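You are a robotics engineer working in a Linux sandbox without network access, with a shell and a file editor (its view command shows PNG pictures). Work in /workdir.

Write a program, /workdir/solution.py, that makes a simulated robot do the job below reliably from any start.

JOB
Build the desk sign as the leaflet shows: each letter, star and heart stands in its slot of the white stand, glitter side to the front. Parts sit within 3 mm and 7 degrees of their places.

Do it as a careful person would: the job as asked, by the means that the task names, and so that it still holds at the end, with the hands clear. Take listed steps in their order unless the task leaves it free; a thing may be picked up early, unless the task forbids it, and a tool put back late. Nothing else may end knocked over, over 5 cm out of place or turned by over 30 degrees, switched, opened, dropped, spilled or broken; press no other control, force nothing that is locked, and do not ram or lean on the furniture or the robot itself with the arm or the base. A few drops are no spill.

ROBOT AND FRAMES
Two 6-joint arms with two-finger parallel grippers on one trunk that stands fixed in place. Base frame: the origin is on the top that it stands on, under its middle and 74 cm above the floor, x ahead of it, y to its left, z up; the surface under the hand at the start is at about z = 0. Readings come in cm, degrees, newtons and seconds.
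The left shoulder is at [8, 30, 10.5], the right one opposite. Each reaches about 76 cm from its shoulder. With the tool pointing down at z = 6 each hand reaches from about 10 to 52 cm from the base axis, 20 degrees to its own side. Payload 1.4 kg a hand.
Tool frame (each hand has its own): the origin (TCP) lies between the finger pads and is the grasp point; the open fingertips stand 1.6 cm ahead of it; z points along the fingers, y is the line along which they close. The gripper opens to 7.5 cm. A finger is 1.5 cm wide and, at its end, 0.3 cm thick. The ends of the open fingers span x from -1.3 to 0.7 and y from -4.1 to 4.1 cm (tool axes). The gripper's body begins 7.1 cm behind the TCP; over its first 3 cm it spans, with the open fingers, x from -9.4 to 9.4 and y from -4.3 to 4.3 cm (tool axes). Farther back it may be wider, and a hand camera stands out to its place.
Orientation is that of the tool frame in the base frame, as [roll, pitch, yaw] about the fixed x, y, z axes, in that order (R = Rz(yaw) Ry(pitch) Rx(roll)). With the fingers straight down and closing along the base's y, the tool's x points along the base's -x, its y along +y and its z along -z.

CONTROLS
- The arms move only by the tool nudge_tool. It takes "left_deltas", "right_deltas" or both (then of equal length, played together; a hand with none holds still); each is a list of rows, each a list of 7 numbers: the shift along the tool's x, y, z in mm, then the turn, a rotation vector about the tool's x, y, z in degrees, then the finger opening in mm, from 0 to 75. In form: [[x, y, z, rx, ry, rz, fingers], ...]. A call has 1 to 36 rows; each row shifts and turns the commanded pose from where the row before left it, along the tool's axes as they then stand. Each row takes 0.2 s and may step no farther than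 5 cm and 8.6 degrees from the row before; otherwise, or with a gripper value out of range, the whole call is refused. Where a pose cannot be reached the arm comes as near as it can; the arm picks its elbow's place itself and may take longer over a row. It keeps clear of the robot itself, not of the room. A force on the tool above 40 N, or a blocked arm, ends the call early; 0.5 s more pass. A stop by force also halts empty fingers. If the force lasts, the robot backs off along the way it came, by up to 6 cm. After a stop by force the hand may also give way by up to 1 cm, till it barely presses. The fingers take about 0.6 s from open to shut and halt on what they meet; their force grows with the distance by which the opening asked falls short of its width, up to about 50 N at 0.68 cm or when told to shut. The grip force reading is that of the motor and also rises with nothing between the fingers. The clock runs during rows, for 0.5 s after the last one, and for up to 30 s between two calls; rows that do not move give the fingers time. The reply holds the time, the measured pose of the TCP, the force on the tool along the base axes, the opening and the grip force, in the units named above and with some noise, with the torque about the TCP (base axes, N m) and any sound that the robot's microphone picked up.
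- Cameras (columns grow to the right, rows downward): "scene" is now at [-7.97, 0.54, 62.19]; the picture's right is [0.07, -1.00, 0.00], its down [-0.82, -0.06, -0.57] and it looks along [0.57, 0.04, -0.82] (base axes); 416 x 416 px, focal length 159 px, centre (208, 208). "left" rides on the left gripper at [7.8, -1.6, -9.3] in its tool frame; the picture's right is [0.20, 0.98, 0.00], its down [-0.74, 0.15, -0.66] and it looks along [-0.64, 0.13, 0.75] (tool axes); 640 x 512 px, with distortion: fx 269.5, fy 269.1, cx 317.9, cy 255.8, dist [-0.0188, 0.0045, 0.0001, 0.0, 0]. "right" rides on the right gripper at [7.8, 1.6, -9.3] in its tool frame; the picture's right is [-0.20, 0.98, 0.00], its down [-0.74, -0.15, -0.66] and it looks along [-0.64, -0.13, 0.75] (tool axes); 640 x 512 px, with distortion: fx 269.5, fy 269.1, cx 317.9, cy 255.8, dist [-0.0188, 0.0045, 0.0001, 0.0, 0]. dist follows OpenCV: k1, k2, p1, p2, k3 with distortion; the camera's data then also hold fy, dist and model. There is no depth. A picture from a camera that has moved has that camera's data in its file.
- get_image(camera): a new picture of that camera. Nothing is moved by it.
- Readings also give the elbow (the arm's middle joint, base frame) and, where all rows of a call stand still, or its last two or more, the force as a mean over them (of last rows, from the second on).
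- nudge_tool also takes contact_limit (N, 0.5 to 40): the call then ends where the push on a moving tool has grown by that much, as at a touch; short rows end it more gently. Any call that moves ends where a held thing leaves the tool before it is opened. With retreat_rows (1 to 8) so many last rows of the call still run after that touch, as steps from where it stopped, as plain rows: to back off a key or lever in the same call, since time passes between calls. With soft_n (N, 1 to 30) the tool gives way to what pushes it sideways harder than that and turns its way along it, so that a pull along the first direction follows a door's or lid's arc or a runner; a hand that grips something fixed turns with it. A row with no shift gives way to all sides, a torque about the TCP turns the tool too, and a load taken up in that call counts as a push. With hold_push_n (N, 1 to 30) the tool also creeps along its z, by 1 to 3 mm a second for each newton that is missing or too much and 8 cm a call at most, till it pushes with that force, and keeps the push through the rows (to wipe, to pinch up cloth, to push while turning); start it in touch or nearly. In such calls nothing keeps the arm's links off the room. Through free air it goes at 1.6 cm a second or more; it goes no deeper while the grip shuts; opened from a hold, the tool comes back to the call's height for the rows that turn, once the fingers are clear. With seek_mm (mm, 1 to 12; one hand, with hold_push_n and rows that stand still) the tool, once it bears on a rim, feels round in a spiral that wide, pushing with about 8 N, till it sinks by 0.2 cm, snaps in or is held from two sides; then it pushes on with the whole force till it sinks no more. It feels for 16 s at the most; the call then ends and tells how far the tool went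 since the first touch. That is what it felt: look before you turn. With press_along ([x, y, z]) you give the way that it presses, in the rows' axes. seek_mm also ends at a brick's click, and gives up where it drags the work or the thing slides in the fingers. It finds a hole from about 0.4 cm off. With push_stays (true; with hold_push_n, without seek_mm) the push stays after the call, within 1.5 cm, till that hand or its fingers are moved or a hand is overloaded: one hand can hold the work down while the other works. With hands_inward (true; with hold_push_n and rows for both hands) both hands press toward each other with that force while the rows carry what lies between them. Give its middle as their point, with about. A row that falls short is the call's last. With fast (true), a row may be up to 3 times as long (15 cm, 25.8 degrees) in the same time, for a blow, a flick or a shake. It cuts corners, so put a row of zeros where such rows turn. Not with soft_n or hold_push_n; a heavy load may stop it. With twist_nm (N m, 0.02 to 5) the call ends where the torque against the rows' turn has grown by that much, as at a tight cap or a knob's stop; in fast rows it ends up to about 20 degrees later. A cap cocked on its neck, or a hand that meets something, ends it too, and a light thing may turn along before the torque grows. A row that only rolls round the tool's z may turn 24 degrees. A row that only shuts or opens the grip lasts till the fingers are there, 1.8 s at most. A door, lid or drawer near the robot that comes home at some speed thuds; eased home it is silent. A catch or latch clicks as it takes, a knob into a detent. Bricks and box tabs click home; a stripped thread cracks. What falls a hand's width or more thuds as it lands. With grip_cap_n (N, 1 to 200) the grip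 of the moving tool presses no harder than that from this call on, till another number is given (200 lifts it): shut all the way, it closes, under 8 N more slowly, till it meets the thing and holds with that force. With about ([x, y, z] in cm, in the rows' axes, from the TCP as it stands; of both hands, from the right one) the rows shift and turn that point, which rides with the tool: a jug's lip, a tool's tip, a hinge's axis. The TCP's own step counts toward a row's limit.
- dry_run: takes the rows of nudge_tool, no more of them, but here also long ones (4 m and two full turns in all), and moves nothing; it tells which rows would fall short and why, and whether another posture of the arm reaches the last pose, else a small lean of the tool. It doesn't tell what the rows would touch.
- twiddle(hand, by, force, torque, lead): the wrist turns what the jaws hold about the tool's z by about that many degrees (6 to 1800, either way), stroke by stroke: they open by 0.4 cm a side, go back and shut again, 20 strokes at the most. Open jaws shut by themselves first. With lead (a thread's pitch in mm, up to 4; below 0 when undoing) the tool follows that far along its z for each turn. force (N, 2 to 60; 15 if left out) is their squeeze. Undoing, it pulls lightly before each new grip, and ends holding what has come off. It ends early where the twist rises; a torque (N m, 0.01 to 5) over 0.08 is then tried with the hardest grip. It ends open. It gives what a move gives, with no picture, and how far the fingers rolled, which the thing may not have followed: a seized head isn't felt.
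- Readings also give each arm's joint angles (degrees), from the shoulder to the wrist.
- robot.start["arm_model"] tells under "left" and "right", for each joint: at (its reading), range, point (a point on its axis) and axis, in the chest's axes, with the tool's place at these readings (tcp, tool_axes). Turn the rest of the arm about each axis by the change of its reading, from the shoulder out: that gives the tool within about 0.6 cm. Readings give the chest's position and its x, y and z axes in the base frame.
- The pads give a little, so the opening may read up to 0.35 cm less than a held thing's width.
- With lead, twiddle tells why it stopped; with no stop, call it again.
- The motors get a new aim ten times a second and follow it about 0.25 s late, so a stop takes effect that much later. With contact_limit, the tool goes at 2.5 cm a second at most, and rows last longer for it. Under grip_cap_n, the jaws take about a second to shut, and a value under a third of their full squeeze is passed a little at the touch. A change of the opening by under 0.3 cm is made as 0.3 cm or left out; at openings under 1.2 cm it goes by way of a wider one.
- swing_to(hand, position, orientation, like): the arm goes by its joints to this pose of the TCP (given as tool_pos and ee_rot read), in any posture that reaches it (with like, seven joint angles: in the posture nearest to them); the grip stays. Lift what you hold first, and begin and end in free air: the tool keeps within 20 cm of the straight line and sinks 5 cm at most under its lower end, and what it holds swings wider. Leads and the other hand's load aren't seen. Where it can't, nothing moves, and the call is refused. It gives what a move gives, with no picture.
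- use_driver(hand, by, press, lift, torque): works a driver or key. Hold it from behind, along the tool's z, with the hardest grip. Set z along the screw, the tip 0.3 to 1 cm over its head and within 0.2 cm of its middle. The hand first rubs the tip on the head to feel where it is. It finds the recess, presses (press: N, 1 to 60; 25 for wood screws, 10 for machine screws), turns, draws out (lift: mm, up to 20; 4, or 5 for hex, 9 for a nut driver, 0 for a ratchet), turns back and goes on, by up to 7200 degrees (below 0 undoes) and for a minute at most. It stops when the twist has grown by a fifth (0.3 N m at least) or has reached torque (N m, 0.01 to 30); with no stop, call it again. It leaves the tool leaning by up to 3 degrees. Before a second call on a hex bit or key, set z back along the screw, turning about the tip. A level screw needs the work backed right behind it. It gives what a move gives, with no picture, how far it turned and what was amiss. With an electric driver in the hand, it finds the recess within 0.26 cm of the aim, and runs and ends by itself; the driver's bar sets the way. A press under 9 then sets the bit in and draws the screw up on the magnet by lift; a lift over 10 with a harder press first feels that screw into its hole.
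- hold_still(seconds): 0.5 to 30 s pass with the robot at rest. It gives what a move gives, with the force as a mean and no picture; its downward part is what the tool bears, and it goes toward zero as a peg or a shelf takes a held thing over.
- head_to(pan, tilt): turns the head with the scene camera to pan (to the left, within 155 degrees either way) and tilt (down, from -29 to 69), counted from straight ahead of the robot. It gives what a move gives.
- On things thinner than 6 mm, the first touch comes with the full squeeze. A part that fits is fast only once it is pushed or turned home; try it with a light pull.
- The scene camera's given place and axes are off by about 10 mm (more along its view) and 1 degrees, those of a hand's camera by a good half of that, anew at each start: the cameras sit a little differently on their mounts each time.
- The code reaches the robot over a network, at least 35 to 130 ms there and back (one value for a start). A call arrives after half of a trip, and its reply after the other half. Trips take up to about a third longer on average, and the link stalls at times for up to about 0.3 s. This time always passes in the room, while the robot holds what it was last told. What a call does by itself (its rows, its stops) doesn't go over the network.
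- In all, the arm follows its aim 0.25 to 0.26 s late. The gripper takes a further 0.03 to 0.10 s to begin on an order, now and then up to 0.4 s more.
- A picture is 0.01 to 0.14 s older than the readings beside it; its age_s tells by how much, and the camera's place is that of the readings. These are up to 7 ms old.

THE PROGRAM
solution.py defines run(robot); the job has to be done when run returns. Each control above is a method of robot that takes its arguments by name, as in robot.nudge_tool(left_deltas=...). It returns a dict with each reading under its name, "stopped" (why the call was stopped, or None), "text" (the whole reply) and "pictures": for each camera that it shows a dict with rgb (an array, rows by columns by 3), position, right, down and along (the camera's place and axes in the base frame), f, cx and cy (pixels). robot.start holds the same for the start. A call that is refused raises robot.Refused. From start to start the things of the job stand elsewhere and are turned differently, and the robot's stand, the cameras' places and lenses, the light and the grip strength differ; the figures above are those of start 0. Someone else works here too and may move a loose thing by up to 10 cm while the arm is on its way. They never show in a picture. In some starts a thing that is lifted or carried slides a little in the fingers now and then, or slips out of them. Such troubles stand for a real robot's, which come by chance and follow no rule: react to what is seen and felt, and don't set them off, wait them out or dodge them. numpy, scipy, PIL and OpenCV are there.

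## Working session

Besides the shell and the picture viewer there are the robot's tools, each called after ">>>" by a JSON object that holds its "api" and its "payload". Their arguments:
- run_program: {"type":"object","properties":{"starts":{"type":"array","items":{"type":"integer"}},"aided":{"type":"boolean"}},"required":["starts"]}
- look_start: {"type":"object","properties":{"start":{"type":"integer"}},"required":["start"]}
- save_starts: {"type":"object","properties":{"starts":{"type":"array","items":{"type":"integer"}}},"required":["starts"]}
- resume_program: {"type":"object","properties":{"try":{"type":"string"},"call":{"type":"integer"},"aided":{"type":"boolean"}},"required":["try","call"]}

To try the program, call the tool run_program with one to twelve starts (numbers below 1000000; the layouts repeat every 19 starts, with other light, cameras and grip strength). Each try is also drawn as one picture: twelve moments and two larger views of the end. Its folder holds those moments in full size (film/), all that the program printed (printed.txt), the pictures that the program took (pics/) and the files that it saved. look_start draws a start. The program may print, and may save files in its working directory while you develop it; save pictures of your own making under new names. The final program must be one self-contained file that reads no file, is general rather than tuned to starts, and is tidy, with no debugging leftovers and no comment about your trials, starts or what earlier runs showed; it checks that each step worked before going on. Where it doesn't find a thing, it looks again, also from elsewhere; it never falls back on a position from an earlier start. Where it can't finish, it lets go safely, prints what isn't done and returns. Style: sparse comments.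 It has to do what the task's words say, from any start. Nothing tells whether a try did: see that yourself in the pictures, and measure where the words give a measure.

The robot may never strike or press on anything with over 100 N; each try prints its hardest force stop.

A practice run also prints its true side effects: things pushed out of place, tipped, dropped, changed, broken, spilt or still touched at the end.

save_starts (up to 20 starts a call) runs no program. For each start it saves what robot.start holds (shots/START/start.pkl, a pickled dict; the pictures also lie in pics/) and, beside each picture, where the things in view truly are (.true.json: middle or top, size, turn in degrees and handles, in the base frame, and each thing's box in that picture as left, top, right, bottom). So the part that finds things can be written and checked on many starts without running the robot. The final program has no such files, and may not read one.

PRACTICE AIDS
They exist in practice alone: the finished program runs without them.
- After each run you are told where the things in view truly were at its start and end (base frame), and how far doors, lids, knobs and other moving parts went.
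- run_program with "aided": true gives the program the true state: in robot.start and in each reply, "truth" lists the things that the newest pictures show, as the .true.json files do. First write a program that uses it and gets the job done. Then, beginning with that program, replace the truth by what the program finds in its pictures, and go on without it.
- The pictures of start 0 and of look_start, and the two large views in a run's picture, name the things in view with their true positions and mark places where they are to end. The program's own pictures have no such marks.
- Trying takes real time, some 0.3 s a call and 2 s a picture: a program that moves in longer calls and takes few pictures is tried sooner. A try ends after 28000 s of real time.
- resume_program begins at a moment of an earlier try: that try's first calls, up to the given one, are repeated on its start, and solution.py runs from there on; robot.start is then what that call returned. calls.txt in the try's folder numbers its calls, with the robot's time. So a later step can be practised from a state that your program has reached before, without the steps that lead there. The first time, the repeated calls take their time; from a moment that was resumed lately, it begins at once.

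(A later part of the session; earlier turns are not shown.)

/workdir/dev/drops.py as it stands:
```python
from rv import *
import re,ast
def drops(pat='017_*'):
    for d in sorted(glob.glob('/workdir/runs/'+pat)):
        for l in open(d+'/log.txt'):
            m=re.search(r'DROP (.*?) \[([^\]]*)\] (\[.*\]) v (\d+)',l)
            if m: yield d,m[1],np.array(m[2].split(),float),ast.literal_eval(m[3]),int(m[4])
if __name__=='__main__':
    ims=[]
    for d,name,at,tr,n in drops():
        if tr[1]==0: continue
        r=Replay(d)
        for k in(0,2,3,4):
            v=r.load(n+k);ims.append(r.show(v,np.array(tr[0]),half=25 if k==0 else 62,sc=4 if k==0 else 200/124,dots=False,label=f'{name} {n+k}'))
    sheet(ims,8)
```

```bash
cd /workdir && cat dev/hook.py dev/mock.py dev/x4.py dev/res.py dev/lg.sh; ls runs | tail -30
```

```text
# ================= development hooks
import pickle, time, traceback, builtins
np.set_printoptions(linewidth=200, suppress=True, precision=2)
_N = [0, 0]
_T0 = time.time()
_C = collections.Counter()
_LOG = []
def _log(*a):
    _LOG.append('[%d] ' % _N[1] + ' '.join(map(str, a)))
    open('log.txt', 'a').write(_LOG[-1] + '\n')
def print(*a):
    _log('PRINT', *a); builtins.print('[%d]' % _N[1], *a)
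def _wrap(cls, name, before=None, after=None):
    f = getattr(cls, name)
    def g(self, *a, **k):
        if before: before(self, *a, **k)
        r = f(self, *a, **k)
        if after: after(self, r, *a, **k)
        return r
    setattr(cls, name, g)
def _sd(v): return np.r_[v[:3] * 10, v[3:] / DEG]
def _state(w):
    return dict(model=w.model.save(), parents=[None if l.parent is None else w.model.links.index(l.parent) for l in w.model.links],
                found=[t.found for t in w.things], unseen=[s.unseen for s in w.spots], astray=[t.astray for t in w.things],
                parts={n: (None if p.spot is None else w.spots.index(p.spot), p.flipped) for n, p in w.parts.items()},
                hands=[(h.joints.read.copy(), h.width, h.opening, h.part and h.part.name, h.command.copy()) for h in w.hands])
def _truth(w, view):
    things = getattr(view, 'truth', None)
    if not things: return ''
    things = things['things'] if isinstance(things, dict) else things
    for o in things:
        _TR[o['name'] + (str(o['centre'][1] > 0) if 'holder' in o['name'] else '')] = o
    txt = ''
    st = _TR.get('sign stand')
    for h in w.hands:
        if h.part and st:
            key = {'red star': 'star', 'blue star': 'star', 'heart': 'heart'}.get(h.part.name, h.part.name.lower() + ' letter')
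            S = planar(*st['centre'][:2], .8, st['yaw'] * DEG) @ inv(w.stand.pose())
            c = apply(S @ h.part.pose(), h.part.boxes[0][0])
            cand = [o for o in things if o['name'].endswith(' ' + key)]
            if cand:
                o = min(cand, key=lambda o: np.linalg.norm(o['centre'] - c))
                txt += ' true %s tilt %s/%.0f' % ((S @ h.part.pose())[:3, :3].T @ (o['centre'] - c) * 10, o['tilt'], np.arccos(min(1, (S @ h.part.pose())[2, 2])) / DEG)
    return txt
_TR = {}
def _before_take(w, view): w._pre = _state(w)
def _after_take(w, r, view):
    if not hasattr(view, 'number'): return
    pickle.dump(dict(pre=w._pre, post=_state(w), pic=view.raw, eye=view.eye and view.eye.name, truth=view.truth), open('v%03d.pkl' % view.number, 'wb'))
    txt = ' '.join('%s%s:%d/%.2f' % ('!' if missing(s) else '', t.name[:3], s.due, s.share) for t, s in view.supports.items() if s.due > 4 and (missing(s) or not isinstance(t, Part) or t.parent in [h.tool for h in w.hands]))
    for h in w.hands:
        for p in w.parts.values():
            if p.parent is h.tool and p.found:
                txt += ' | grip d %s sd %s' % (_sd(step_of(inv(w._pre['model'][0][w.model.links.index(p)]) @ p.T))[[0, 1, 2, 4]], _sd(p.sigma())[[0, 2, 4]])
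    _log('  v%03d' % view.number, view.eye.name if view.eye else 'scene', txt, _truth(w, view))
def _after_pic(w, view, eye):
    view.number = _N[0]; _N[0] += 1; view.raw = w.robot.last_picture; view.truth = w.robot.last_truth
    pickle.dump(dict(pre=_state(w), post=_state(w), pic=view.raw, eye=view.eye and view.eye.name, truth=view.truth), open('v%03d.pkl' % view.number, 'wb'))
_wrap(World, 'take_in', _before_take, _after_take)
_wrap(World, 'picture', None, _after_pic)
def _spot(w, s): return s and w.spots.index(s)
_wrap(Job, 'pick', lambda j, p, h, side, lean: (_C.update(['pick']), _log('PICK', p.name, h.name, side, lean, 'from', _spot(j.world, p.spot), 't=%d' % (time.time() - _T0))))
_wrap(Job, 'place', lambda j, h, s, f: (setattr(j.world, '_spot', (s, f)), _log('PLACE', h.part.name, _spot(j.world, s), f)), lambda j, r, h, s, f: (setattr(j.world, '_spot', None), _log('  seated', _sd(step_of(inv(s.seat(f)) @ s.part.T)))))
_wrap(Job, 'settle', None, lambda j, r, h, *a: (_C.update(['land'] if h.part else []), _log('  settled')))
_wrap(Job, 'inspect', lambda j, h: (_C.update(['inspect']), _log('INSPECT', h.unsure)))
_wrap(Job, 'survey', lambda j: (_C.update(['survey']), _log('SURVEY', [t.astray for t in j.world.carriers])))
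_wrap(Job, 'identify', None, lambda j, r: _log('identified', [(p.name, _spot(j.world, p.spot), p.flipped) for p in j.world.parts.values()], '\n', getattr(j, 'table', np.zeros(10)).reshape(10, -1)))
def _after_play(h, stopped, path, *a, **k):
    w = _W[0]; r = h.reply; txt = ''
    if h.part and getattr(w, '_spot', None):
        e = _sd(step_of(inv(w._spot[0].pose(w._spot[1])) @ h.part.pose()))
        if e[2] < 24: _log('    foot', e, 'cmd-read', (h.command[:3, 3] - read_pose(r, h.name)[:3, 3]) * 10, 'F', r[h.name + '_wrist_force'], 'w', h.width)
    off = np.abs(h.joints.read - h.commanded()).max() / DEG
    if stopped or off > 2.5 or 'short' in r['text'] or 'ound' in r['text']: _log('    !!', stopped, (h.joints.read - h.commanded()) / DEG, [l for l in r['text'].split('\n') if not l.startswith(('left', 'right', 'chest', 'head', 'clock'))])
_wrap(Hand, 'play', None, _after_play)
_W = []
_wrap(World, '__init__', lambda w, robot: _W.append(w))
class _Robot:
    def __init__(s, r): s._r = r; s.start = r.start; s.Refused = r.Refused
    def __getattr__(s, n):
        def f(**k):
            r = getattr(s._r, n)(**k); _N[1] += 1
            if n == 'get_image': s.last_picture = dict(r['pictures'][k['camera']]); s.last_truth = r.get('truth')
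            if r.get('stopped') or 'ound' in r.get('text', ''): _log('    reply', n, r['stopped'], [l for l in r['text'].split('\n') if not l.startswith(('left', 'right', 'chest', 'head'))])
            return r
        return f
_run = run
def run(robot):
    pickle.dump({k: v for k, v in robot.start.items()}, open('start.pkl', 'wb'))
    try: _run(_Robot(robot))
    except Exception: print(traceback.format_exc()[-700:])
    print('real', round(time.time() - _T0), 'cpu', round(time.process_time()), dict(_C))
_wrap(World, 'find', None, lambda w, r, view, thing, least: _log('  find', thing.name, r, thing.hint[:2, 3], round(yaw_of(thing.hint) / DEG)))
import sys,os,json,copy
from lib import *
class Mock:
    class Refused(Exception): pass
    def __init__(s,st,seed=0):
        s.start=pickle.load(open(f'/workdir/shots/{st}/start.pkl','rb'));tr=json.load(open(f'/workdir/shots/{st}/pics/000_scene.true.json'))['things']
        s.rng=np.random.default_rng(seed);P=lambda o:planar(*o['centre'][:2],.8,o['yaw']*DEG);s.calls=0;s.events=[];s.worst=9
        bd=[P(o) for o in tr if o['name']=='work board'][0]
        s.T={'board':bd,'stand':[P(o) for o in tr if o['name']=='sign stand'][0],'h0':bd@pose((-29.5,-5.5,0)),'h1':bd@pose((29.5,-5.5,0))}
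        s.solid={'board':make_board(),'stand':make_stand(),'h0':make_holder(),'h1':make_holder(),**{n:make_part(n,{"red star":RED,"heart":RED,"blue star":BLUE}.get(n,GOLD)) for n in SIGN}}
        s.spots=[('stand',pose((x,y,z-1.2))) for x,y,z in STAND_SLOTS]+[(h,pose((x,y,z-1.2))) for h in('h0','h1') for x,y,z in HOLDER_SLOTS]
        s.on={}
        for n,(h,T) in zip(['E','blue star','U','A','T','S','V','heart','red star','O'],s.spots[10:]): s.on[n]=h;s.T[n]=T@ABOUT_FACE if n in'TUS' else T
        s.k={h:Kinematics(s.start,h) for h in HANDS};s.cmd={h:read_pose(s.start,h) for h in HANDS};s.q={h:s.k[h].solve(s.cmd[h])[0] for h in HANDS}
        s.M={h:inv(s.cmd[h])@View(s.start['pictures'][h]).read for h in HANDS};s.w={h:7.5 for h in HANDS}
        s.off={h:s.rng.normal(size=6)*Joints.STEADY*.7 for h in HANDS};s.g={h:Gripper(h) for h in HANDS}
        for c in('left','right','scene'): s.start['pictures'][c]=s.get_image(c)['pictures'][c]
    def pose(s,n):
        if n in HANDS: return s.k[n].forward(s.q[n]+s.off[n])
        return s.pose(s.on[n])@s.T[n] if s.on.get(n) else s.T[n]
    def attach(s,n,to,T=None):
        T=s.pose(n) if T is None else T;s.on[n]=to;s.T[n]=inv(s.pose(to))@T if to else T
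    def get_image(s,camera):
        p=dict(s.start['pictures'][camera]);p.pop('dist',None);h,w=p['rgb'].shape[:2]
        if camera in HANDS:
            R=s.k[camera].forward(s.q[camera])@s.M[camera];C=s.pose(camera)@s.M[camera];p.update(position=R[:3,3],right=R[:3,0],down=R[:3,1],along=R[:3,2],fy=p['f'],dist=[0,0,0,0,0])
        else: C=View(p).read
        v=View(dict(p,rgb=np.zeros((h*2,w*2,3)),f=p['f']*2,fy=p['f']*2,cx=p['cx']*2,cy=p['cy']*2))
        im=COLOURS[v.draw([(b,inv(C)@s.pose(n)) for n,b in s.solid.items()])[0]]
        for a in HANDS: block(v,[apply(inv(C)@s.pose(a),P) for P in s.g[a].pieces(s.w[a])],0)
        im[v.blocked>0]=35;p['rgb']=np.clip(cv2.resize(im,(w,h),interpolation=cv2.INTER_AREA)+s.rng.normal(size=(h,w,3))*2,0,255).astype(np.uint8)
        return {'pictures':{camera:p},'stopped':None,'text':''}
    def held(s,h): return next((n for n in SIGN if s.on[n]==h),None)
    def nudge_tool(s,left_deltas=None,right_deltas=None,**k):
        s.calls+=1;stopped=None
        for h,rows in zip(HANDS,(left_deltas,right_deltas)):
            if rows is None: continue
            if not 1<=len(rows)<=36 or any(np.linalg.norm(r[:3])>50 or np.linalg.norm(r[3:6])>8.6 or not 0<=r[6]<=75 for r in rows): raise s.Refused('rows')
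            for r in rows:
                s.cmd[h]=s.cmd[h]@step(np.array(r[:6])*Hand.ROW);q,sp=s.k[h].solve(s.cmd[h]);assert sp>-1*DEG,(sp,q/DEG)
                f=Hand.FRICTION*(1+.25*s.rng.normal(size=6));s.q[h]=np.clip(s.q[h],q-f,q+f);n=s.held(h);w=r[6]/10
                if n and w>1.3: s.drop(n);n=None
                if not n and w<1.2<=s.w[h]:
                    for m in SIGN:
                        T=inv(s.pose(h))@s.pose(m);c=apply(T,(0,0,3.5))
                        if abs(c[1])<1.2 and np.linalg.norm(c)<2.5 and abs(T[1,1])>.95:
                            if s.on[m] in HANDS: continue
                            s.attach(m,h);s.T[m][:3,:3]=turn(np.cross(T[:3,1],(0,np.sign(T[1,1]),0)))@T[:3,:3];s.T[m][1,3]=0;n=m;break
                s.w[h]=1.1 if n else w
            for e in list(s.events):
                r=e(s,h)
                if r: s.events.remove(e);stopped=r if isinstance(r,str) else None
        r={'stopped':stopped,'text':''}
        for h in HANDS:
            T=s.k[h].forward(s.q[h]);r.update({h+'_tool_pos':T[:3,3].round(2),h+'_ee_rot':Rotation.from_matrix(T[:3,:3]).as_euler('xyz',degrees=True).round(1),h+'_width':s.w[h],h+'_wrist_force':[0,0,0]})
        return r
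    def drop(s,n):
        for h,T in s.spots:
            for F in(np.eye(4),ABOUT_FACE):
                e=step_of(inv(s.pose(h)@T@F)@s.pose(n))
                if np.abs(e[:2]).max()<.3 and e[2]<1 and np.abs(e[3:]).max()<.15: s.on[n]=h;s.T[n]=T@F;print('   MOCK',n,'seated',e[:3]*10);return
        print('   MOCK',n,'released off slot');s.attach(n,None)
    def report(s):
        print('MOCK result',[n for i,n in enumerate(SIGN) if not(s.on[n]=='stand' and np.allclose(s.T[n],s.spots[i][1]))] or 'all done',s.calls)
if __name__=='__main__':
    os.makedirs('/tmp/mock'+sys.argv[1]+'',exist_ok=True);os.chdir('/tmp/mock'+sys.argv[1]+'');os.system('rm -f /tmp/mock'+sys.argv[1]+'/*');G={}
    exec(compile(open('/workdir/solution.py').read(),'/workdir/solution.py','exec'),G)
    m=Mock(int(sys.argv[1]));G['run'](m);m.report()

def _build(self):
    w = self.world; self.survey()
    rng = np.random.default_rng(int(abs(self.robot.start['left_tool_pos'][0]) * 100))
    def things():
        self.robot.get_image(camera='scene'); t = self.robot.last_truth
        return t['things'] if isinstance(t, dict) else t
    for name in ('V', 'O', 'T', 'red star', 'E', 'blue star', 'U', 'S', 'A', 'heart'):
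        part = w.parts[name]; drop = name not in ('V', 'O') and rng.uniform() < .85
        try:
            if not drop:
                for _ in range(6):
                    if not self.is_done(part): self.advance([part])
                continue
            self.advance([part]); hand = next(h for h in self.hands if h.part)
            spot, f = Router(w, part, []).next_stop(hand)
            q = hand.solve(lifted(spot.pose(f) @ inv(part.T), 3.2))[0]
            path = Space(w, hand).path(q); k = int(rng.uniform(.05, .95) * len(path)) + 1
            rows, c = [], hand.command
            path = [q for a, b in zip([hand.commanded(), *path], path[:k + 2]) for q in hand.line(a, b, 4.5)]
            if len(path) > 30: hand.move(path[:-30]); path = path[-30:]; c = hand.command
            for i, q in enumerate(path):
                row = np.round(step_of(inv(c) @ hand.kinematics.forward(q)) / hand.ROW, 1); c = c @ step(row * hand.ROW)
                rows.append([*map(float, row), 16.0 if i >= len(path) - 3 else 0.0])
            hand.reply = self.robot.nudge_tool(**{hand.name + '_deltas': rows + [[0] * 6 + [16.0]] * 3}); hand.command = c
            hand.note(read_pose(hand.reply, hand.name)); hand.joints.fade(np.ones(6)); hand.opening = hand.width = 1.6
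            if hand.reply['stopped']: hand.take_stock()
            at = part.pose()[:3, 3]; hand.part = None; part.found = False; part.place(None, part.pose(), np.zeros(6))
            self.withdraw(); v = w.see(None)
            key = {'red star': 'star', 'blue star': 'star', 'heart': 'heart'}.get(name, name.lower() + ' letter')
            cand = [o for o in things() if o['name'].endswith(' ' + key) and (o['tilt'] > 4 or key != 'star')]
            o = min(cand, key=lambda o: np.linalg.norm(np.array(o['centre'][:2]) - at[:2])) if cand else None
            print('DROP', name, at, o and [o[k] for k in ('centre', 'tilt', 'yaw', 'foot_top_z')], 'v', v.number)
            c = np.array(o['centre']) if o else at * (1, 1, 0) + (0, 0, 1.4)
            for az, e in ((None, 65), (-50 * DEG, 45), (50 * DEG, 45)):
                self.look_at(c, azimuth=az, elevation=e, distance=22)
        except Trouble as t:
            print('trouble', t)
            if any(h.part for h in self.hands): return
            self.survey()
    self.withdraw()
Job.build = _build

def _restore(robot, run, n):
    import glob
    d = '/workdir/runs/' + run
    robot.start = pickle.load(open(d + '/start.pkl', 'rb'))
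    pickle.dump(robot.start, open('start.pkl', 'wb'))
    job = Job(robot); w = job.world
    st = pickle.load(open(d + '/v%03d.pkl' % n, 'rb'))['post']
    w.model.restore(st['model'])
    for l, p in zip(w.model.links, st['parents']): l.parent = None if p is None else w.model.links[p]
    for t, f in zip(w.things, st['found']): t.found = f
    for sp, u in zip(w.spots, st['unseen']): sp.unseen = u; sp.part = None
    for nme, (k, f) in st['parts'].items():
        p = w.parts[nme]; p.spot = None if k is None else w.spots[k]; p.flipped = f
        if p.spot: p.spot.part = p
    for h, (read, width, op, part, cmd) in zip(w.hands, st['hands']):
        h.joints.read = read; h.width = width; h.opening = op; h.part = w.parts[part] if part else None; h.command = cmd
    return job
def run(robot):
    try: _experiment(_Robot(robot))
    except Exception: print(traceback.format_exc())
    _log('real time', round(time.time() - _T0))
#!/bin/bash
grep -v "^ \[" /workdir/runs/*$1/log.txt | awk -v a=$2 -v b=$3 '{n=substr($1,2)+0} n>=a&&n<=b' | grep -v "settled${4:+\|$4}" | sed 's/cmd-read.*F / F/; s/boa:[0-9./]* //; s/ hol:[0-9./]*//g; s/  */ /g' | cut -c1-170
005_start10
005_start14
006_start0
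007_start0
007_start3
008_start5
009_start8
010_start8
011_start8
012_start8
013_start8
014_start0
014_start11
014_start8
014_start9
015_start100
015_start101
015_start102
015_start103
015_start104
015_start105
015_start106
015_start107
015_start108
015_start109
016_start103
017_start110
017_start111
017_start112
017_start113
```

```bash
cd /workdir && grep -h "reply nudge\|reply swing" runs/015*/log.txt | cut -c1-260 | head -12; grep -h "foot" runs/017_start110/log.txt | head -40 | cut -c1-150; cat dev/lib.py; cat dev/drops2.py
```

```text
[40]     reply nudge_tool stopped in row 9 (right hand): the held thing left the tool; the commanded pose is now the measured one ['clock: 83.6', 'stopped in row 9 (right hand): the held thing left the tool; the commanded pose is now the measured one']
[36]     foot [-0.65 -0.35 13.54 -0.15 -0.26  0.2 ] cmd-read [ 1.16 -0.33  3.14] F [1.8, 2.8, 0.8] w 1.14
[38]     foot [ 0.08  0.24 16.62 -0.    0.1  -0.11] cmd-read [1.39 0.07 3.8 ] F [3.7, 6.4, 1.5] w 1.14
[39]     foot [-1.75  2.01 11.31  0.53  0.8  -0.18] cmd-read [ 0.21 -1.2  -3.24] F [1.0, 2.7, 3.8] w 1.14
[40]     foot [ 0.07  0.93 19.3   0.21  0.49 -0.16] cmd-read [1.09 0.62 4.48] F [-2.0, -1.8, -1.6] w 1.14
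[41]     foot [ 0.12  0.41 21.01  0.44  0.36 -0.03] cmd-read [ 1.41  0.24 -0.37] F [0.3, 2.0, 1.1] w 1.14
[43]     foot [-0.79 -0.2  22.43  0.25  0.55 -0.03] cmd-read [ 1.99 -0.19 -2.95] F [0.0, 2.1, 1.2] w 1.14
[44]     foot [-1.14  0.82 20.02  0.4   0.52  0.14] cmd-read [ 1.25 -0.74 -2.59] F [2.5, 3.5, 1.9] w 1.14
[45]     foot [-0.12 -0.29 19.35 -0.12  0.29  0.22] cmd-read [ 1.89 -0.19 -4.16] F [-0.1, 0.6, 1.3] w 1.14
[46]     foot [-0.39  1.05 11.43  0.13  0.73  0.24] cmd-read [  0.87  -0.24 -11.4 ] F [1.2, 2.6, 5.1] w 1.14
[47]     foot [ 1.59  0.02 15.49 -0.18  0.21  0.25] cmd-read [ 1.68  1.44 -0.07] F [-2.7, -2.9, -1.7] w 1.14
[48]     foot [ 1.15  1.   16.47  0.    0.14 -0.12] cmd-read [ 0.88 -0.14 -2.61] F [0.6, 1.1, 1.5] w 1.14
[50]     foot [ 0.58  1.03 17.46  0.26  0.06  0.04] cmd-read [ 0.86 -0.56 -3.47] F [0.6, 2.1, 0.9] w 1.14
[51]     foot [ 0.49  1.51 18.27  0.39 -0.08 -0.19] cmd-read [ 0.27 -0.71 -4.69] F [0.0, 1.5, 0.4] w 1.14
[52]     foot [ 0.84 -0.08 16.59 -0.06 -0.21 -0.15] cmd-read [ 0.89 -0.78 -3.21] F [1.0, 1.1, 1.6] w 1.14
[53]     foot [ 1.19  0.13 11.58  0.12  0.02 -0.1 ] cmd-read [  0.88  -0.3  -10.69] F [1.2, 1.8, 6.0] w 1.14
[54]     foot [ 2.67 -0.97 15.54 -0.14 -0.21 -0.12] cmd-read [1.73 1.09 0.71] F [-1.4, -3.3, -2.3] w 1.14
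[55]     foot [-0.72  0.11 17.49  0.03  0.22  0.23] cmd-read [ 0.72 -0.26 -4.16] F [-1.0, 0.8, 1.6] w 1.14
[57]     foot [-0.41 -0.52 17.57 -0.28  0.19  0.04] cmd-read [ 1.32  0.29 -4.44] F [-0.2, 0.7, 0.7] w 1.14
[58]     foot [-0.49 -0.98 15.32 -0.22 -0.07  0.23] cmd-read [ 2.01  0.28 -2.25] F [1.3, 1.0, 0.9] w 1.14
[59]     foot [-2.66  0.8  20.55  0.42  0.12 -0.27] cmd-read [ 0.98 -1.49 -7.13] F [-0.8, 0.0, 0.8] w 1.14
[60]     foot [-0.71  0.14 15.5  -0.1  -0.22 -0.1 ] cmd-read [ 1.47 -0.08 -3.01] F [-0.8, 0.7, 0.1] w 1.14
[61]     foot [-2.56  1.6  11.55  0.31  0.53 -0.14] cmd-read [  0.32  -1.46 -10.32] F [0.7, 4.0, 5.6] w 1.14
[62]     foot [-0.44  0.22 17.03 -0.03  0.09 -0.13] cmd-read [ 1.43  0.46 -0.42] F [-3.6, -2.6, -2.0] w 1.14
[69]     foot [-1.35 -1.04 12.12 -0.58 -0.05 -0.15] cmd-read [ 2.48 -1.78  0.98] F [1.6, 3.3, 2.4] w 1.14
[71]     foot [ 0.45  0.81 14.16 -0.12 -0.49 -0.  ] cmd-read [ 1.14 -0.9  -0.06] F [1.0, 3.1, 2.3] w 1.14
[72]     foot [ 1.26  1.57 14.04 -0.1  -0.26  0.3 ] cmd-read [0.4  0.17 2.31] F [1.6, 3.0, 1.1] w 1.14
[73]     foot [ 0.62  0.52 14.53 -0.01 -0.33  0.07] cmd-read [ 1.09 -0.51  3.5 ] F [2.8, 3.5, 2.1] w 1.14
[74]     foot [ 0.4   0.99 14.13  0.57  0.54  0.07] cmd-read [ 0.96 -0.18 -6.32] F [2.4, 2.8, 6.0] w 1.14
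[75]     foot [ 1.4   0.34 19.08  0.41  0.33  0.13] cmd-read [1.44 0.77 1.55] F [-2.7, -2.9, -1.3] w 1.14
[84]     foot [ 0.08  1.36 21.09  0.2   0.6   0.15] cmd-read [ 0.66  0.11 -3.66] F [-1.2, -1.7, -0.2] w 1.14
[85]     foot [-0.04  1.23 21.26  0.14  0.31 -0.12] cmd-read [ 0.85 -0.32 -5.93] F [-0.3, 1.3, 1.4] w 1.14
[86]     foot [-0.37  0.7  16.63  0.17  0.13  0.17] cmd-read [ 1.26 -0.69 -4.36] F [0.3, 2.0, 1.3] w 1.14
[87]     foot [-0.44  1.63 13.95  0.4   0.76  0.1 ] cmd-read [  0.58  -0.37 -14.04] F [1.5, 2.8, 7.9] w 1.14
[88]     foot [ 0.31  0.63 14.44  0.06  0.32  0.11] cmd-read [ 1.34  0.19 -1.62] F [-2.8, -2.8, -1.4] w 1.14
[89]     foot [-0.22 -0.87 17.52  0.17  0.04 -0.13] cmd-read [ 1.12 -0.49 -5.02] F [0.1, 1.8, 0.7] w 1.14
[91]     foot [-0.16 -0.51 15.69  0.11  0.06 -0.1 ] cmd-read [ 1.04 -0.49 -3.66] F [1.3, 0.6, 1.6] w 1.14
[92]     foot [-1.42 -1.4   3.42 -0.21  0.33 -0.  ] cmd-read [ 1.98 -1.59 -2.91] F [0.4, 0.9, 1.5] w 1.14
[93]     foot [-1.39 -1.16  2.27 -0.21  0.43  0.  ] cmd-read [ 1.79 -1.51 -7.13] F [1.2, 3.8, 4.4] w 1.14
[94]     foot [-1.6  -1.1   1.97  0.04  0.77  0.02] cmd-read [  1.86  -1.54 -11.01] F [1.2, 3.4, 6.8] w 1.14
[95]     foot [-0.28 -1.03 -2.11 -0.14  0.75 -0.02] cmd-read [ 1.76 -0.24 -6.91] F [-0.6, 1.3, 1.3] w 2.24
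import pickle,sys,glob,time,os
import numpy as np
np.set_printoptions(linewidth=200,suppress=True,precision=2)
for _f in sorted(glob.glob('/workdir/src/[a-y]_*.py')): exec(compile(open(_f).read(),_f,'exec'))
def rpose(r,h): return pose(r[h+'_tool_pos'],Rotation.from_euler('xyz',r[h+'_ee_rot'],degrees=True).as_matrix())
def overlay(view,bodies,sc=1.5,gamma=.7,crop=None,flip=True,col=(0,255,0)):
    im=(255*(view.rgb/255)**gamma).astype(np.uint8);x0=y0=0
    if crop: x0,y0,x1,y1=crop;im=im[y0:y1,x0:x1]
    im=cv2.resize(im,None,fx=sc,fy=sc,interpolation=cv2.INTER_CUBIC)
    for (s,T),(P,D,c) in zip(bodies,view.edges(bodies)):
        for u in view.pixels(apply(T,P)): cv2.circle(im,tuple(np.round(((u-(x0,y0)+.5)*sc-.5)*16).astype(int)),12,col,-1,cv2.LINE_AA,4)
    return (im[::-1,::-1,::-1] if flip else im[...,::-1]).copy()
def sheet(ims,cols,name='/workdir/z.png'):
    H=max(i.shape[0] for i in ims);W=max(i.shape[1] for i in ims)
    ims=[cv2.copyMakeBorder(i,0,H-i.shape[0],0,W-i.shape[1],0) for i in ims]
    while len(ims)%cols: ims.append(ims[0]*0)
    cv2.imwrite(name,np.vstack([np.hstack(ims[r:r+cols]) for r in range(0,len(ims),cols)]))
def adj(T):
    R=T[:3,:3];p=T[:3,3];S=np.array([[0,-p[2],p[1]],[p[2],0,-p[0]],[-p[1],p[0],0]])
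    return np.block([[R,S@R],[np.zeros((3,3)),R]])
def rigid_fit(view,edges,T,reaches=(6,4,3,2,2),prior=None):
    P,D,c=edges
    for reach in reaches:
        u,n,w=view.match(apply(T,P),D@T[:3,:3].T,c,reach)
        for it in range(4):
            Q=apply(T,P);r=np.sum((u-view.pixels(Q))*n,1)
            g=np.c_[n,-np.sum(n*Q[:,:2],1)/Q[:,2]]*view.f/Q[:,2:]@T[:3,:3]
            J=np.c_[g,np.cross(P,g)];W=w/(1+(r/(reach/5))**2)**2
            H=J.T@(J*W[:,None])+(np.eye(6)*1e-3 if prior is None else prior);T=T@step(np.linalg.solve(H,J.T@(W*r)))
    return T,H,r,w
from drops import *
ims=[];known={}
for d,name,at,tr,n in drops():
    if tr[1]==0: continue
    r=Replay(d);w=r.w;part=w.parts[name];c=np.array(tr[0])
    def load(k):
        v=r.load(k)
        for nm,T in known.get(d,{}).items(): w.parts[nm].found=True;w.parts[nm].parent=None;w.parts[nm].T=T
        return v
    v=load(n);S=w.strays(v,part);print(d[-3:],name,tr,'scene',len(S),np.sort(np.linalg.norm(np.array(S)-c,axis=1)) if S else None)
    cuts=[];row=[]
    for k in(1,2,3):
        v=load(n+k)
        if not v.eye or np.linalg.norm(v.T[:3,3]-c)>45: continue
        S=w.strays(v,part)
        if not cuts: place=min(S,key=lambda s:np.linalg.norm(s-c))
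        cuts.append(w.cutout(v,part,place))
    t=time.time();T=w.make_out(part,cuts,place);t=time.time()-t
    known.setdefault(d,{})[name]=T
    print('    views',len(cuts),'err',apply(T,part.boxes[0][0])-c,'tilt %.0f purity %.2f'%(np.arccos(T[2,2])/DEG,purity(cuts,part.points,T)),[round(w.facing(k.view,part,T)) for k in cuts],'%.1fs'%t)
    for k in cuts:
        im=overlay(k.view,[(part.solid,k.back@T)],sc=1,flip=False);u=k.view.pixels(apply(k.back,c)).astype(int)
        row+=[cv2.resize(im[u[1]-60:u[1]+60,u[0]-60:u[0]+60],(150,150)),cv2.resize(np.uint8(127+127*np.repeat(k.cells.reshape(50,50,1),3,2)),(150,150))]
    ims+=row+[row[0]*0]*(6-len(row))
sheet(ims,12)
```

```bash
cd /workdir && cat dev/rv.py; grep -h DROP runs/017*/log.txt | cut -c1-200
```

```text
from lib import *
class Replay:
    def __init__(s,run):
        s.dir=glob.glob(f'/workdir/runs/{int(run):03d}_*')[0] if str(run).isdigit() else run
        class R: pass
        s.robot=R();s.robot.start=pickle.load(open(s.dir+'/start.pkl','rb'));s.w=World(s.robot)
    def load(s,n,which='post'):
        d=pickle.load(open(s.dir+'/v%03d.pkl'%n,'rb'));st=d[which];w=s.w
        w.model.restore(st['model'])
        for l,p in zip(w.model.links,st['parents']): l.parent=None if p is None else w.model.links[p]
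        for t,f in zip(w.things,st['found']): t.found=f
        for sp,u in zip(w.spots,st['unseen']): sp.unseen=u;sp.part=None
        for nme,(k,f) in st['parts'].items():
            p=w.parts[nme];p.spot=None if k is None else w.spots[k];p.flipped=f
            if p.spot: p.spot.part=p
        for h,(read,width,op,part,cmd) in zip(w.hands,st['hands']):
            h.joints.read=read;h.width=width;h.opening=op;h.part=w.parts[part] if part else None;h.command=cmd
        v=View(d['pic']);v.eye=next((h for h in w.hands if h.name==d['eye']),None);v.camera=v.eye.camera if v.eye else w.head_camera;v.T=v.camera.pose();v.pic=d['pic']
        return v
    def show(s,v,centre=None,half=80,sc=4,gamma=.6,dots=True,label=''):
        w=s.w;E=w.edges(v);back=inv(v.T)
        im=(255*(v.rgb/255)**gamma).astype(np.uint8);x0=y0=0
        if centre is not None:
            c=v.pixels(apply(back,centre));x0,y0=np.clip(c-half,0,np.array(v.size)-2*half).astype(int);im=im[y0:y0+2*half,x0:x0+2*half]
        im=cv2.resize(im,None,fx=sc,fy=sc,interpolation=cv2.INTER_CUBIC)
        M=w.model.match(v,v.camera,E,2)
        for t,(P,D,c) in E.items() if dots else ():
            U=v.pixels(apply(back@t.pose(),P));u,n,clear=M[t];hit=(np.abs(np.sum((u-U)*n,1))<1.2)&(clear>.1)
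            for u,h in zip(U,hit): cv2.circle(im,tuple(np.round(((u-(x0,y0)+.5)*sc-.5)*16).astype(int)),18,(0,255,0) if h else (255,0,255),-1,cv2.LINE_AA,4)
        im=(im[::-1,::-1,::-1] if v.eye else im[...,::-1]).copy()
        cv2.putText(im,label,(4,14),0,.5,(0,255,255),1);return im
if __name__=='__main__':
    r=Replay(sys.argv[1]);name=sys.argv[2];ims=[]
    for n in map(int,sys.argv[3:]):
        v=r.load(n)
        if name=='-': ims.append(r.show(v,None,sc=1,label=str(n)))
        else: ims.append(r.show(v,apply(r.w.parts[name].pose(),(0,0,2)),half=70,sc=3,label=str(n)))
    sheet(ims,2 if name=='-' else 3)
[139] PRINT DROP T [29.11  9.52 16.91] [[7.9, 12.0, 0.6], 90, 85.0, [0.0, 1.2]] v 39
[162] PRINT DROP red star [ 32.08 -18.34  15.68] [[29.2, -24.4, 3.1], 90, -93.0, [2.5, 3.7]] v 48
[185] PRINT DROP E [38.63 27.6  13.41] [[46.1, 29.5, 1.4], 90, 73.0, [0.8, 2.0]] v 57
[83] PRINT DROP T [28.07 10.73 16.44] [[20.4, 12.6, 2.7], 118, 82.0, [0.8, 4.7]] v 29
[130] PRINT DROP E [39.46 10.67 13.65] [[39.5, 20.2, 1.4], 90, 170.0, [0.8, 2.0]] v 47
[152] PRINT DROP blue star [37.68  0.42 13.21] [[38.6, 15.5, 2.8], 83, -99.0, [0.3, 5.3]] v 56
[175] PRINT DROP U [24.59  6.91 14.48] [[18.3, 2.5, 2.6], 92, -116.0, [0.6, 4.5]] v 65
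[198] PRINT DROP S [ 33.3  -21.85  12.4 ] [[33.2, -23.5, 4.1], 0, 90.0, [1.3, 6.9]] v 74
[221] PRINT DROP A [30.92 10.9  15.61] [[36.1, 20.5, 3.0], 97, -99.0, [2.0, 4.0]] v 83
[145] PRINT DROP red star [ 33.87 -13.64  16.45] [[37.2, -13.1, 2.8], 82, -129.0, [0.3, 5.3]] v 45
```

```bash
cd /workdir && ./dev/lg.sh 017_start110 28 39; sed -n 30,42p runs/017_start110/calls.txt | cut -c1-100; ls runs/017_start110 | head -20; cat dev/x3.py | head -40
```

```text
[29] v009 right sta:33/1.00 | grip d [-0.09 0.13 0.07 0.01] sd [0.47 0.27 0.57] 
[31] v010 right sta:38/1.00 V:15/0.89 | grip d [-0.05 -0.36 0.02 0.04] sd [0.58 0.34 0.71] true [-1.25 -0.82 0.17] tilt 2/1
[31] PLACE V 1 0
[33] v011 right sta:97/0.96 V:15/0.71 | grip d [-0.16 -0.12 0.02 0.01] sd [0.59 0.35 0.72] true [-0.53 0.46 0.23] tilt 2/1
[35] v012 right sta:91/0.94 V:16/0.73 | grip d [-0.19 -0.1 0.02 0.03] sd [0.59 0.36 0.73] true [-0.34 -0.49 0.69] tilt 1/1
[36] foot [-0.65 -0.35 13.54 -0.15 -0.26 0.2 ] F[1.8, 2.8, 0.8] w 1.14
[37] v013 right sta:82/0.97 V:17/0.90 | grip d [ 0.51 -0.03 -0.18 -0.24] sd [0.48 0.35 0.73] true [-0.74 -0.49 0.77] tilt 1/1
[38] foot [ 0.08 0.24 16.62 -0. 0.1 -0.11] F[3.7, 6.4, 1.5] w 1.14
[39] foot [-1.75 2.01 11.31 0.53 0.8 -0.18] F[1.0, 2.7, 3.8] w 1.14
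30 63.8 s nudge_tool
31 63.9 s get_image
32 69.1 s nudge_tool
33 69.2 s get_image
34 71.0 s nudge_tool
35 71.1 s get_image
36 73.8 s nudge_tool
37 74.0 s get_image
38 77.1 s nudge_tool
39 79.7 s nudge_tool
40 81.7 s nudge_tool
41 84.5 s nudge_tool
42 84.6 s get_image
calls.txt
film
film.png
log.txt
pics
printed.txt
solution.py
start.pkl
v000.pkl
v001.pkl
v002.pkl
v003.pkl
v004.pkl
v005.pkl
v006.pkl
v007.pkl
v008.pkl
v009.pkl
v010.pkl
v011.pkl
def _experiment(robot):
    job = _restore(robot, '015_start103', 27); w = job.world; hand = w.hands[1]; part = hand.part
    spot, flipped = w.stand.spots[2], 0
    w._spot = (spot, flipped)
    def target(shift, tilt, s):
        V = np.array([1.1 * s[0], 0.6 * s[1], 0])
        R = pose(V) @ pose(R=turn((-s[1] * 5 * DEG * tilt, s[0] * 3 * DEG * tilt, 0))) @ pose(-V)
        return spot.pose() @ pose(shift) @ R @ inv(part.T)
    def foot(): return (inv(spot.pose()) @ part.pose())[:3, 3]
    def go(delta, *ways):
        path, a = [], hand.commanded()
        for T, n in ways:
            b = hand.solve(T)[0] + delta
            path += list(np.linspace(a, b, n + 1)[1:]); a = b
        hand.move(path)
    for e, s in (((0, 0), (1, 1)), ((.15, .15), (1, 1)), ((-.15, -.15), (1, 1)), ((.15, -.15), (1, 1)), ((-.15, .15), (1, 1)),
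                 ((0, 0), (-1, -1)), ((.15, .15), (-1, -1)), ((-.15, -.15), (-1, -1)), ((.15, -.15), (-1, 1)), ((-.15, .15), (1, -1))):
        e, s = np.array(e), np.array(s); _log('TRY', e, s)
        o = e - 0.13 * s
        hand.lags = []
        job.settle(hand, lambda: target((*o, 1.65), 1, s), part.T[:3, 3], (0.07, 0.07, 0.3), 2)
        delta = hand.commanded() - hand.solve(target((*o, 1.65), 1, s))[0]
        go(delta, (target((*o, 0.8), 1, s), 6))
        go(delta, (target((*(o + 0.3 * s), 0.7), 1, s), 4))
        go(delta, (target((*(o + 0.55 * s), 0.55), 1, s), 4))
        go(delta, (target((*(e + 0.1 * s), -0.2), 0, s), 6))
        _log('RESULT', e, s, foot() * 10)
        go(delta, (target((*e, 0.8), 0, s), 4), (target((*e, 3), 0, s), 6))
        spot.thing.doubt(spread((0.08, 0.08, 0), (0, 0, 0.3)))
        part.doubt(spread((0.03, 0.02, 0.03), (0.4, 0.8, 0.1)), (0, 0, GRIP_HEIGHT))
        job.check_grip(hand)
```

```bash
cd /workdir && sed 's/cmd-read/c-r/; s/boa:[0-9./]* //; s/ hol:[0-9./]*//g; s/  */ /g' runs/016_start103/log.txt | grep -v settled | cut -c1-130 | head -90
```

```text
[0] TRY [0 0] [1 1]
[1] foot [-1.15 -1.08 19.15 -4.9 3.26 0.21] c-r [ 0.32 0.67 -2.44] F [0.3, 2.4, 0.9] w 1.15
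[2] foot [-0.91 -1.46 12.17 -4.9 3.36 0.22] c-r [ 0.66 0.91 -3.9 ] F [1.3, 1.6, 2.8] w 1.15
[3] foot [ 0.03 0.22 11.97 -5.06 3.75 0.13] c-r [ 1.8 -0.89 -4.65] F [3.2, 2.1, 4.0] w 1.15
[4] foot [ 0.67 2.7 9.85 -5.04 3.99 0.47] c-r [ 1.84 -2.5 -3.99] F [0.4, 1.8, 1.5] w 1.15
[5] foot [-0.22 1.72 0.39 -0.25 0.85 0.4 ] c-r [-0.65 -0.37 -3.35] F [1.2, 1.7, 3.6] w 1.15
[5] RESULT [0 0] [1 1] [-0.22 1.72 0.39]
[7] v000 right sta:106/0.97 O:10/0.85 | grip d [ 0.02 0.05 -0.04 -0.03] sd [0.69 0.45 0.98] true [ 0.56 -0.17 -0.51] tilt 1/0
[7] TRY [0.15 0.15] [1 1]
[8] foot [-0.76 0.37 21.37 -4.56 3.19 0.18] c-r [ 0.46 -0.34 -4.46] F [0.2, 1.2, 1.7] w 1.15
[9] foot [ 0.64 0.19 15.66 -5.39 3.23 -0.01] c-r [ 0.33 0.19 -2.5 ] F [0.8, 0.5, 0.6] w 1.15
[10] foot [ 0.45 0.18 11.9 -5.19 3.52 0.06] c-r [ 0.3 0.11 -7.06] F [1.1, -0.2, 3.9] w 1.15
[11] foot [ 1.09 2.27 11.03 -5.17 3.89 0.11] c-r [ 1.12 -1.98 -7.13] F [0.1, 1.9, 2.5] w 1.15
[12] foot [ 0.66 3.09 8.77 -5.35 4.16 0.31] c-r [ 2.55 -4.73 -6.31] F [0.1, 0.7, 1.0] w 1.15
[13] foot [-0.23 2. 0.55 -0.95 1.48 0.46] c-r [-0.03 -2.47 -6.95] F [0.6, 1.0, 2.4] w 1.15
[13] RESULT [0.15 0.15] [1 1] [-0.23 2. 0.55]
[15] v001 right sta:104/0.98 O:9/0.92 | grip d [ 0.02 0.02 -0.04 -0.06] sd [0.85 0.52 1.23] true [ 0.02 0.06 -0.87] tilt 1/1
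[15] TRY [-0.15 -0.15] [1 1]
[16] foot [-2.97 -2.86 20.57 -4.67 3.17 0.31] c-r [ 0.73 0.33 -3.84] F [-0.5, 0.5, 0.4] w 1.15
[17] foot [-2.41 -2.98 12.42 -4.77 3.07 0.33] c-r [ 0.75 0.78 -4.21] F [1.7, 1.4, 4.1] w 1.15
[18] foot [-0.68 -0.07 12.12 -4.74 3.34 0.37] c-r [ 0.8 -0.3 -4.86] F [2.4, 2.3, 3.1] w 1.15
[19] foot [-0.16 0.83 12.33 -5. 3.93 0.33] c-r [ 2.14 -1.9 -6.53] F [2.2, 1.7, 5.2] w 1.15
[20] foot [-1.25 -0.52 12.11 -0.02 1.97 0.38] c-r [ 0.13 0.81 -14.66] F [1.1, 0.8, 8.0] w 1.15
[20] RESULT [-0.15 -0.15] [1 1] [-1.25 -0.52 12.11]
[22] v002 right sta:109/0.98 O:11/0.93 | grip d [-0.07 0.12 -0.1 0.04] sd [0.95 0.57 1.42] true [-0.09 0.29 -0.89] tilt 1/1
[22] TRY [ 0.15 -0.15] [1 1]
[23] foot [-0.02 -4.04 19.77 -4.92 3.2 0.22] c-r [ 1.63 0.34 -3.13] F [-0.2, 1.1, 0.6] w 1.15
[24] foot [ 0.67 -1.43 19.41 -4.8 3.11 0.11] c-r [ 0.4 0.94 -4.83] F [0.4, -0.5, 0.9] w 1.15
[25] foot [ 0.72 -1.68 12.17 -4.9 3.02 0.03] c-r [ 0.48 0.86 -6.1 ] F [0.8, 1.7, 2.2] w 1.15
[26] foot [ 1.42 0.33 11.84 -4.97 3.29 0.1 ] c-r [ 1.4 -1.23 -6.77] F [0.9, 1.5, 3.9] w 1.15
[27] foot [ 2.11 1.27 12.06 -5.04 4.08 0.02] c-r [ 2.84 -2.58 -8.25] F [0.8, 2.6, 4.3] w 1.15
[28] foot [ 0.86 0.34 12.06 -0.07 2.12 -0.05] c-r [ 0.39 -0.06 -16.65] F [1.6, 0.2, 8.6] w 1.15
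[28] RESULT [ 0.15 -0.15] [1 1] [ 0.86 0.34 12.06]
[30] v003 right sta:107/0.98 O:10/0.92 | grip d [ 0.01 -0.07 -0.02 -0.03] sd [1.01 0.61 1.54] true [ 0.51 -0.01 -0.34] tilt 1/1
[30] TRY [-0.15 0.15] [1 1]
[31] foot [-3.48 -0.15 19.91 -4.75 3.41 -0.05] c-r [ 1. -0.12 -3.07] F [-0.4, 1.4, 0.8] w 1.15
[32] foot [-1.95 -0.08 19.19 -4.94 2.8 0.07] c-r [ 1.34 0.69 -4.75] F [1.8, 3.1, 1.5] w 1.15
[33] foot [-1.58 -0.34 11.93 -5.04 2.7 0.09] c-r [ 1.52 0.98 -6. ] F [1.3, 2.8, 3.7] w 1.15
[34] foot [-0.92 2.41 11.65 -5.11 3.08 0.07] c-r [ 1.56 -1.11 -6.64] F [-0.1, 1.6, 2.4] w 1.15
[35] foot [ 0.44 2.57 8.8 -5.29 3.06 0.13] c-r [ 3.8 -2.22 -5.41] F [-0.2, 1.4, 1.2] w 1.15
[36] foot [-0.54 1.43 0.27 -0.86 0.45 0.53] c-r [ 1.33 0.01 -5.53] F [0.9, -0.1, 4.2] w 1.15
[36] RESULT [-0.15 0.15] [1 1] [-0.54 1.43 0.27]
[38] v004 right sta:105/0.99 O:9/0.92 | grip d [ 0.06 -0. -0.05 -0.09] sd [1.06 0.64 1.66] true [-0.2 0.41 -0.22] tilt 1/1
[38] TRY [0 0] [-1 -1]
[39] foot [ 1.22 0.75 13.63 4.65 -3.33 0.23] c-r [0.67 0.1 2.43] F [0.3, 1.2, -0.9] w 1.15
[40] foot [ 0.73 0.98 18.87 5.23 -3.09 0.11] c-r [ 0.96 -0.31 1.17] F [1.2, 1.4, 1.8] w 1.15
[41] foot [ 0.75 1.3 13.2 5.41 -2.78 0.06] c-r [ 0.8 -0.03 -1.56] F [2.5, 3.0, 3.7] w 1.15
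[42] foot [-0.22 -0.18 13.28 5.42 -2.77 0.27] c-r [-0.68 1.89 -2.58] F [1.5, 2.5, 3.2] w 1.15
[43] foot [-0.5 -0.61 13.4 5.59 -2.85 0.02] c-r [-2.53 4.02 -4.08] F [2.1, 1.8, 3.8] w 1.15
[44] foot [-1.3 0.25 11.95 1.2 0.68 -0.04] c-r [ -0.05 0.62 -10.98] F [0.2, -0.1, 4.1] w 1.15
[44] RESULT [0 0] [-1 -1] [-1.3 0.25 11.95]
[46] v005 right sta:109/0.98 O:10/0.92 | grip d [ 0.01 0. -0.05 -0.04] sd [1.08 0.66 1.74] true [ 0.05 0.6 -0.89] tilt 0/1
[46] TRY [0.15 0.15] [-1 -1]
[47] foot [ 2.58 2.62 17.26 4.95 -2.91 0.27] c-r [ 0.8 0.03 -1.02] F [-1.5, -0.6, -0.1] w 1.15
[48] foot [ 0.81 3. 9.09 5.03 -2.49 0.25] c-r [ 0.47 -1.5 -1.27] F [0.8, 2.4, 1.0] w 1.15
[49] foot [-0.11 1.61 8.34 4.94 -2.49 0.47] c-r [-1.11 0.52 -1.46] F [1.0, 0.9, 0.8] w 1.15
[50] foot [-0.91 0.48 8.55 5.12 -2.56 0.31] c-r [-2.38 2.15 -3.15] F [1.3, -0.4, 0.1] w 1.15
[51] foot [-0.13 2.04 1.02 0.43 0.48 -0.18] c-r [-0.55 -0.31 -4. ] F [1.0, 0.7, 0.9] w 1.15
[51] RESULT [0.15 0.15] [-1 -1] [-0.13 2.04 1.02]
[53] v006 right sta:108/0.98 O:9/0.83 | grip d [-0.08 0.03 -0.03 -0.01] sd [1.15 0.69 1.85] true [ 0.27 0.38 -0.13] tilt 0/0
[53] TRY [-0.15 -0.15] [-1 -1]
[54] foot [-0.76 -1.08 18.02 4.98 -3.17 0.03] c-r [ 1.44 -0.41 -1.85] F [0.3, 1.3, 0.8] w 1.15
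[55] foot [ 0.16 0.76 16.7 4.89 -2.98 -0.05] c-r [ 0.48 -0.01 -0.94] F [1.1, 1.6, 1.5] w 1.15
[56] foot [-0.55 1.03 13.24 5.08 -2.67 0.01] c-r [ 0.25 -0.56 -5.8 ] F [1.3, 2.8, 4.0] w 1.15
[57] foot [-1.56 -0.47 13.07 5.17 -2.55 0.18] c-r [-1.14 1.48 -6.58] F [0.9, 0.6, 3.7] w 1.15
[58] foot [-1.98 -1.2 13.17 5.35 -2.72 -0.07] c-r [-2.8 3.32 -8.18] F [1.9, 1.6, 6.4] w 1.15
[59] foot [-1.33 0.56 12.06 1.35 1.21 -0.23] c-r [ -0.78 1.48 -15.03] F [1.5, 1.6, 9.9] w 1.15
[59] RESULT [-0.15 -0.15] [-1 -1] [-1.33 0.56 12.06]
[61] v007 right sta:107/0.98 O:11/0.93 | grip d [-0.25 0.1 -0.14 0.25] sd [1.14 0.71 1.89] true [-0.38 0.13 0.25] tilt 0/1
[61] TRY [ 0.15 -0.15] [-1 1]
[62] foot [ 3.26 -2.95 20.33 -4.86 -2.78 -0.06] c-r [ 0.96 1.03 -3.08] F [-1.3, -1.5, -0.1] w 1.15
[63] foot [ 2.5 -2.25 12.17 -4.76 -2.68 -0.08] c-r [ 0.31 0.32 -3.43] F [1.9, 2.1, 3.4] w 1.15
[64] foot [ 2.11 -2.22 12.15 -4.86 -2.68 -0.05] c-r [ 3.24 2.92 -4.42] F [-3.3, -2.5, -0.8] w 1.15
[65] foot [ 1.05 -1.05 12.17 -5.06 -2.89 -0.02] c-r [ 4.47 4.21 -6.03] F [-4.0, -3.2, -0.9] w 1.15
[66] foot [-0.63 -1.29 11.66 -0.22 1.68 -0.02] c-r [ 1.19 0.07 -13.74] F [1.9, 1.2, 6.9] w 1.15
[66] RESULT [ 0.15 -0.15] [-1 1] [-0.63 -1.29 11.66]
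[68] v008 right sta:107/0.98 O:11/0.93 | grip d [-0.25 0.06 -0.13 0.24] sd [1.13 0.73 1.93] true [0.6 0.76 0.25] tilt 1/1
[68] TRY [-0.15 0.15] [ 1 -1]
[69] foot [-2.28 1.84 14.24 4.65 2.51 0.28] c-r [1.09 0.58 1.34] F [1.7, 2.1, 1.0] w 1.15
[70] foot [-3.15 2.87 16.69 4.93 3.03 0.02] c-r [0.9 0.2 2.3] F [1.1, 2.1, 0.2] w 1.15
[71] foot [-3.64 3.3 11.78 5.2 3.35 0.04] c-r [ 0.61 -0.07 -1.15] F [1.2, 2.7, 3.5] w 1.15
[72] foot [-3.51 3.39 11.71 5.66 3.96 -0. ] c-r [-2.29 -2.61 -1.77] F [2.2, 2.8, 2.1] w 1.15
[73] foot [-3.96 2.88 11.79 6.2 4.69 0.12] c-r [-4. -5.07 -2.94] F [2.3, 2.7, 1.9] w 1.15
[74] foot [-2.93 2.9 11.39 1.62 2.11 -0.46] c-r [ -0.41 -0.36 -11.02] F [-4.2, -2.9, 1.8] w 1.15
[74] RESULT [-0.15 0.15] [ 1 -1] [-2.93 2.9 11.39]
[76] v009 right sta:107/0.98 O:10/0.92 | grip d [-0.12 0. -0.1 0.08] sd [1.16 0.74 2. ] true [0.5 0.49 0.36] tilt 0/1
[76] real time 390
```

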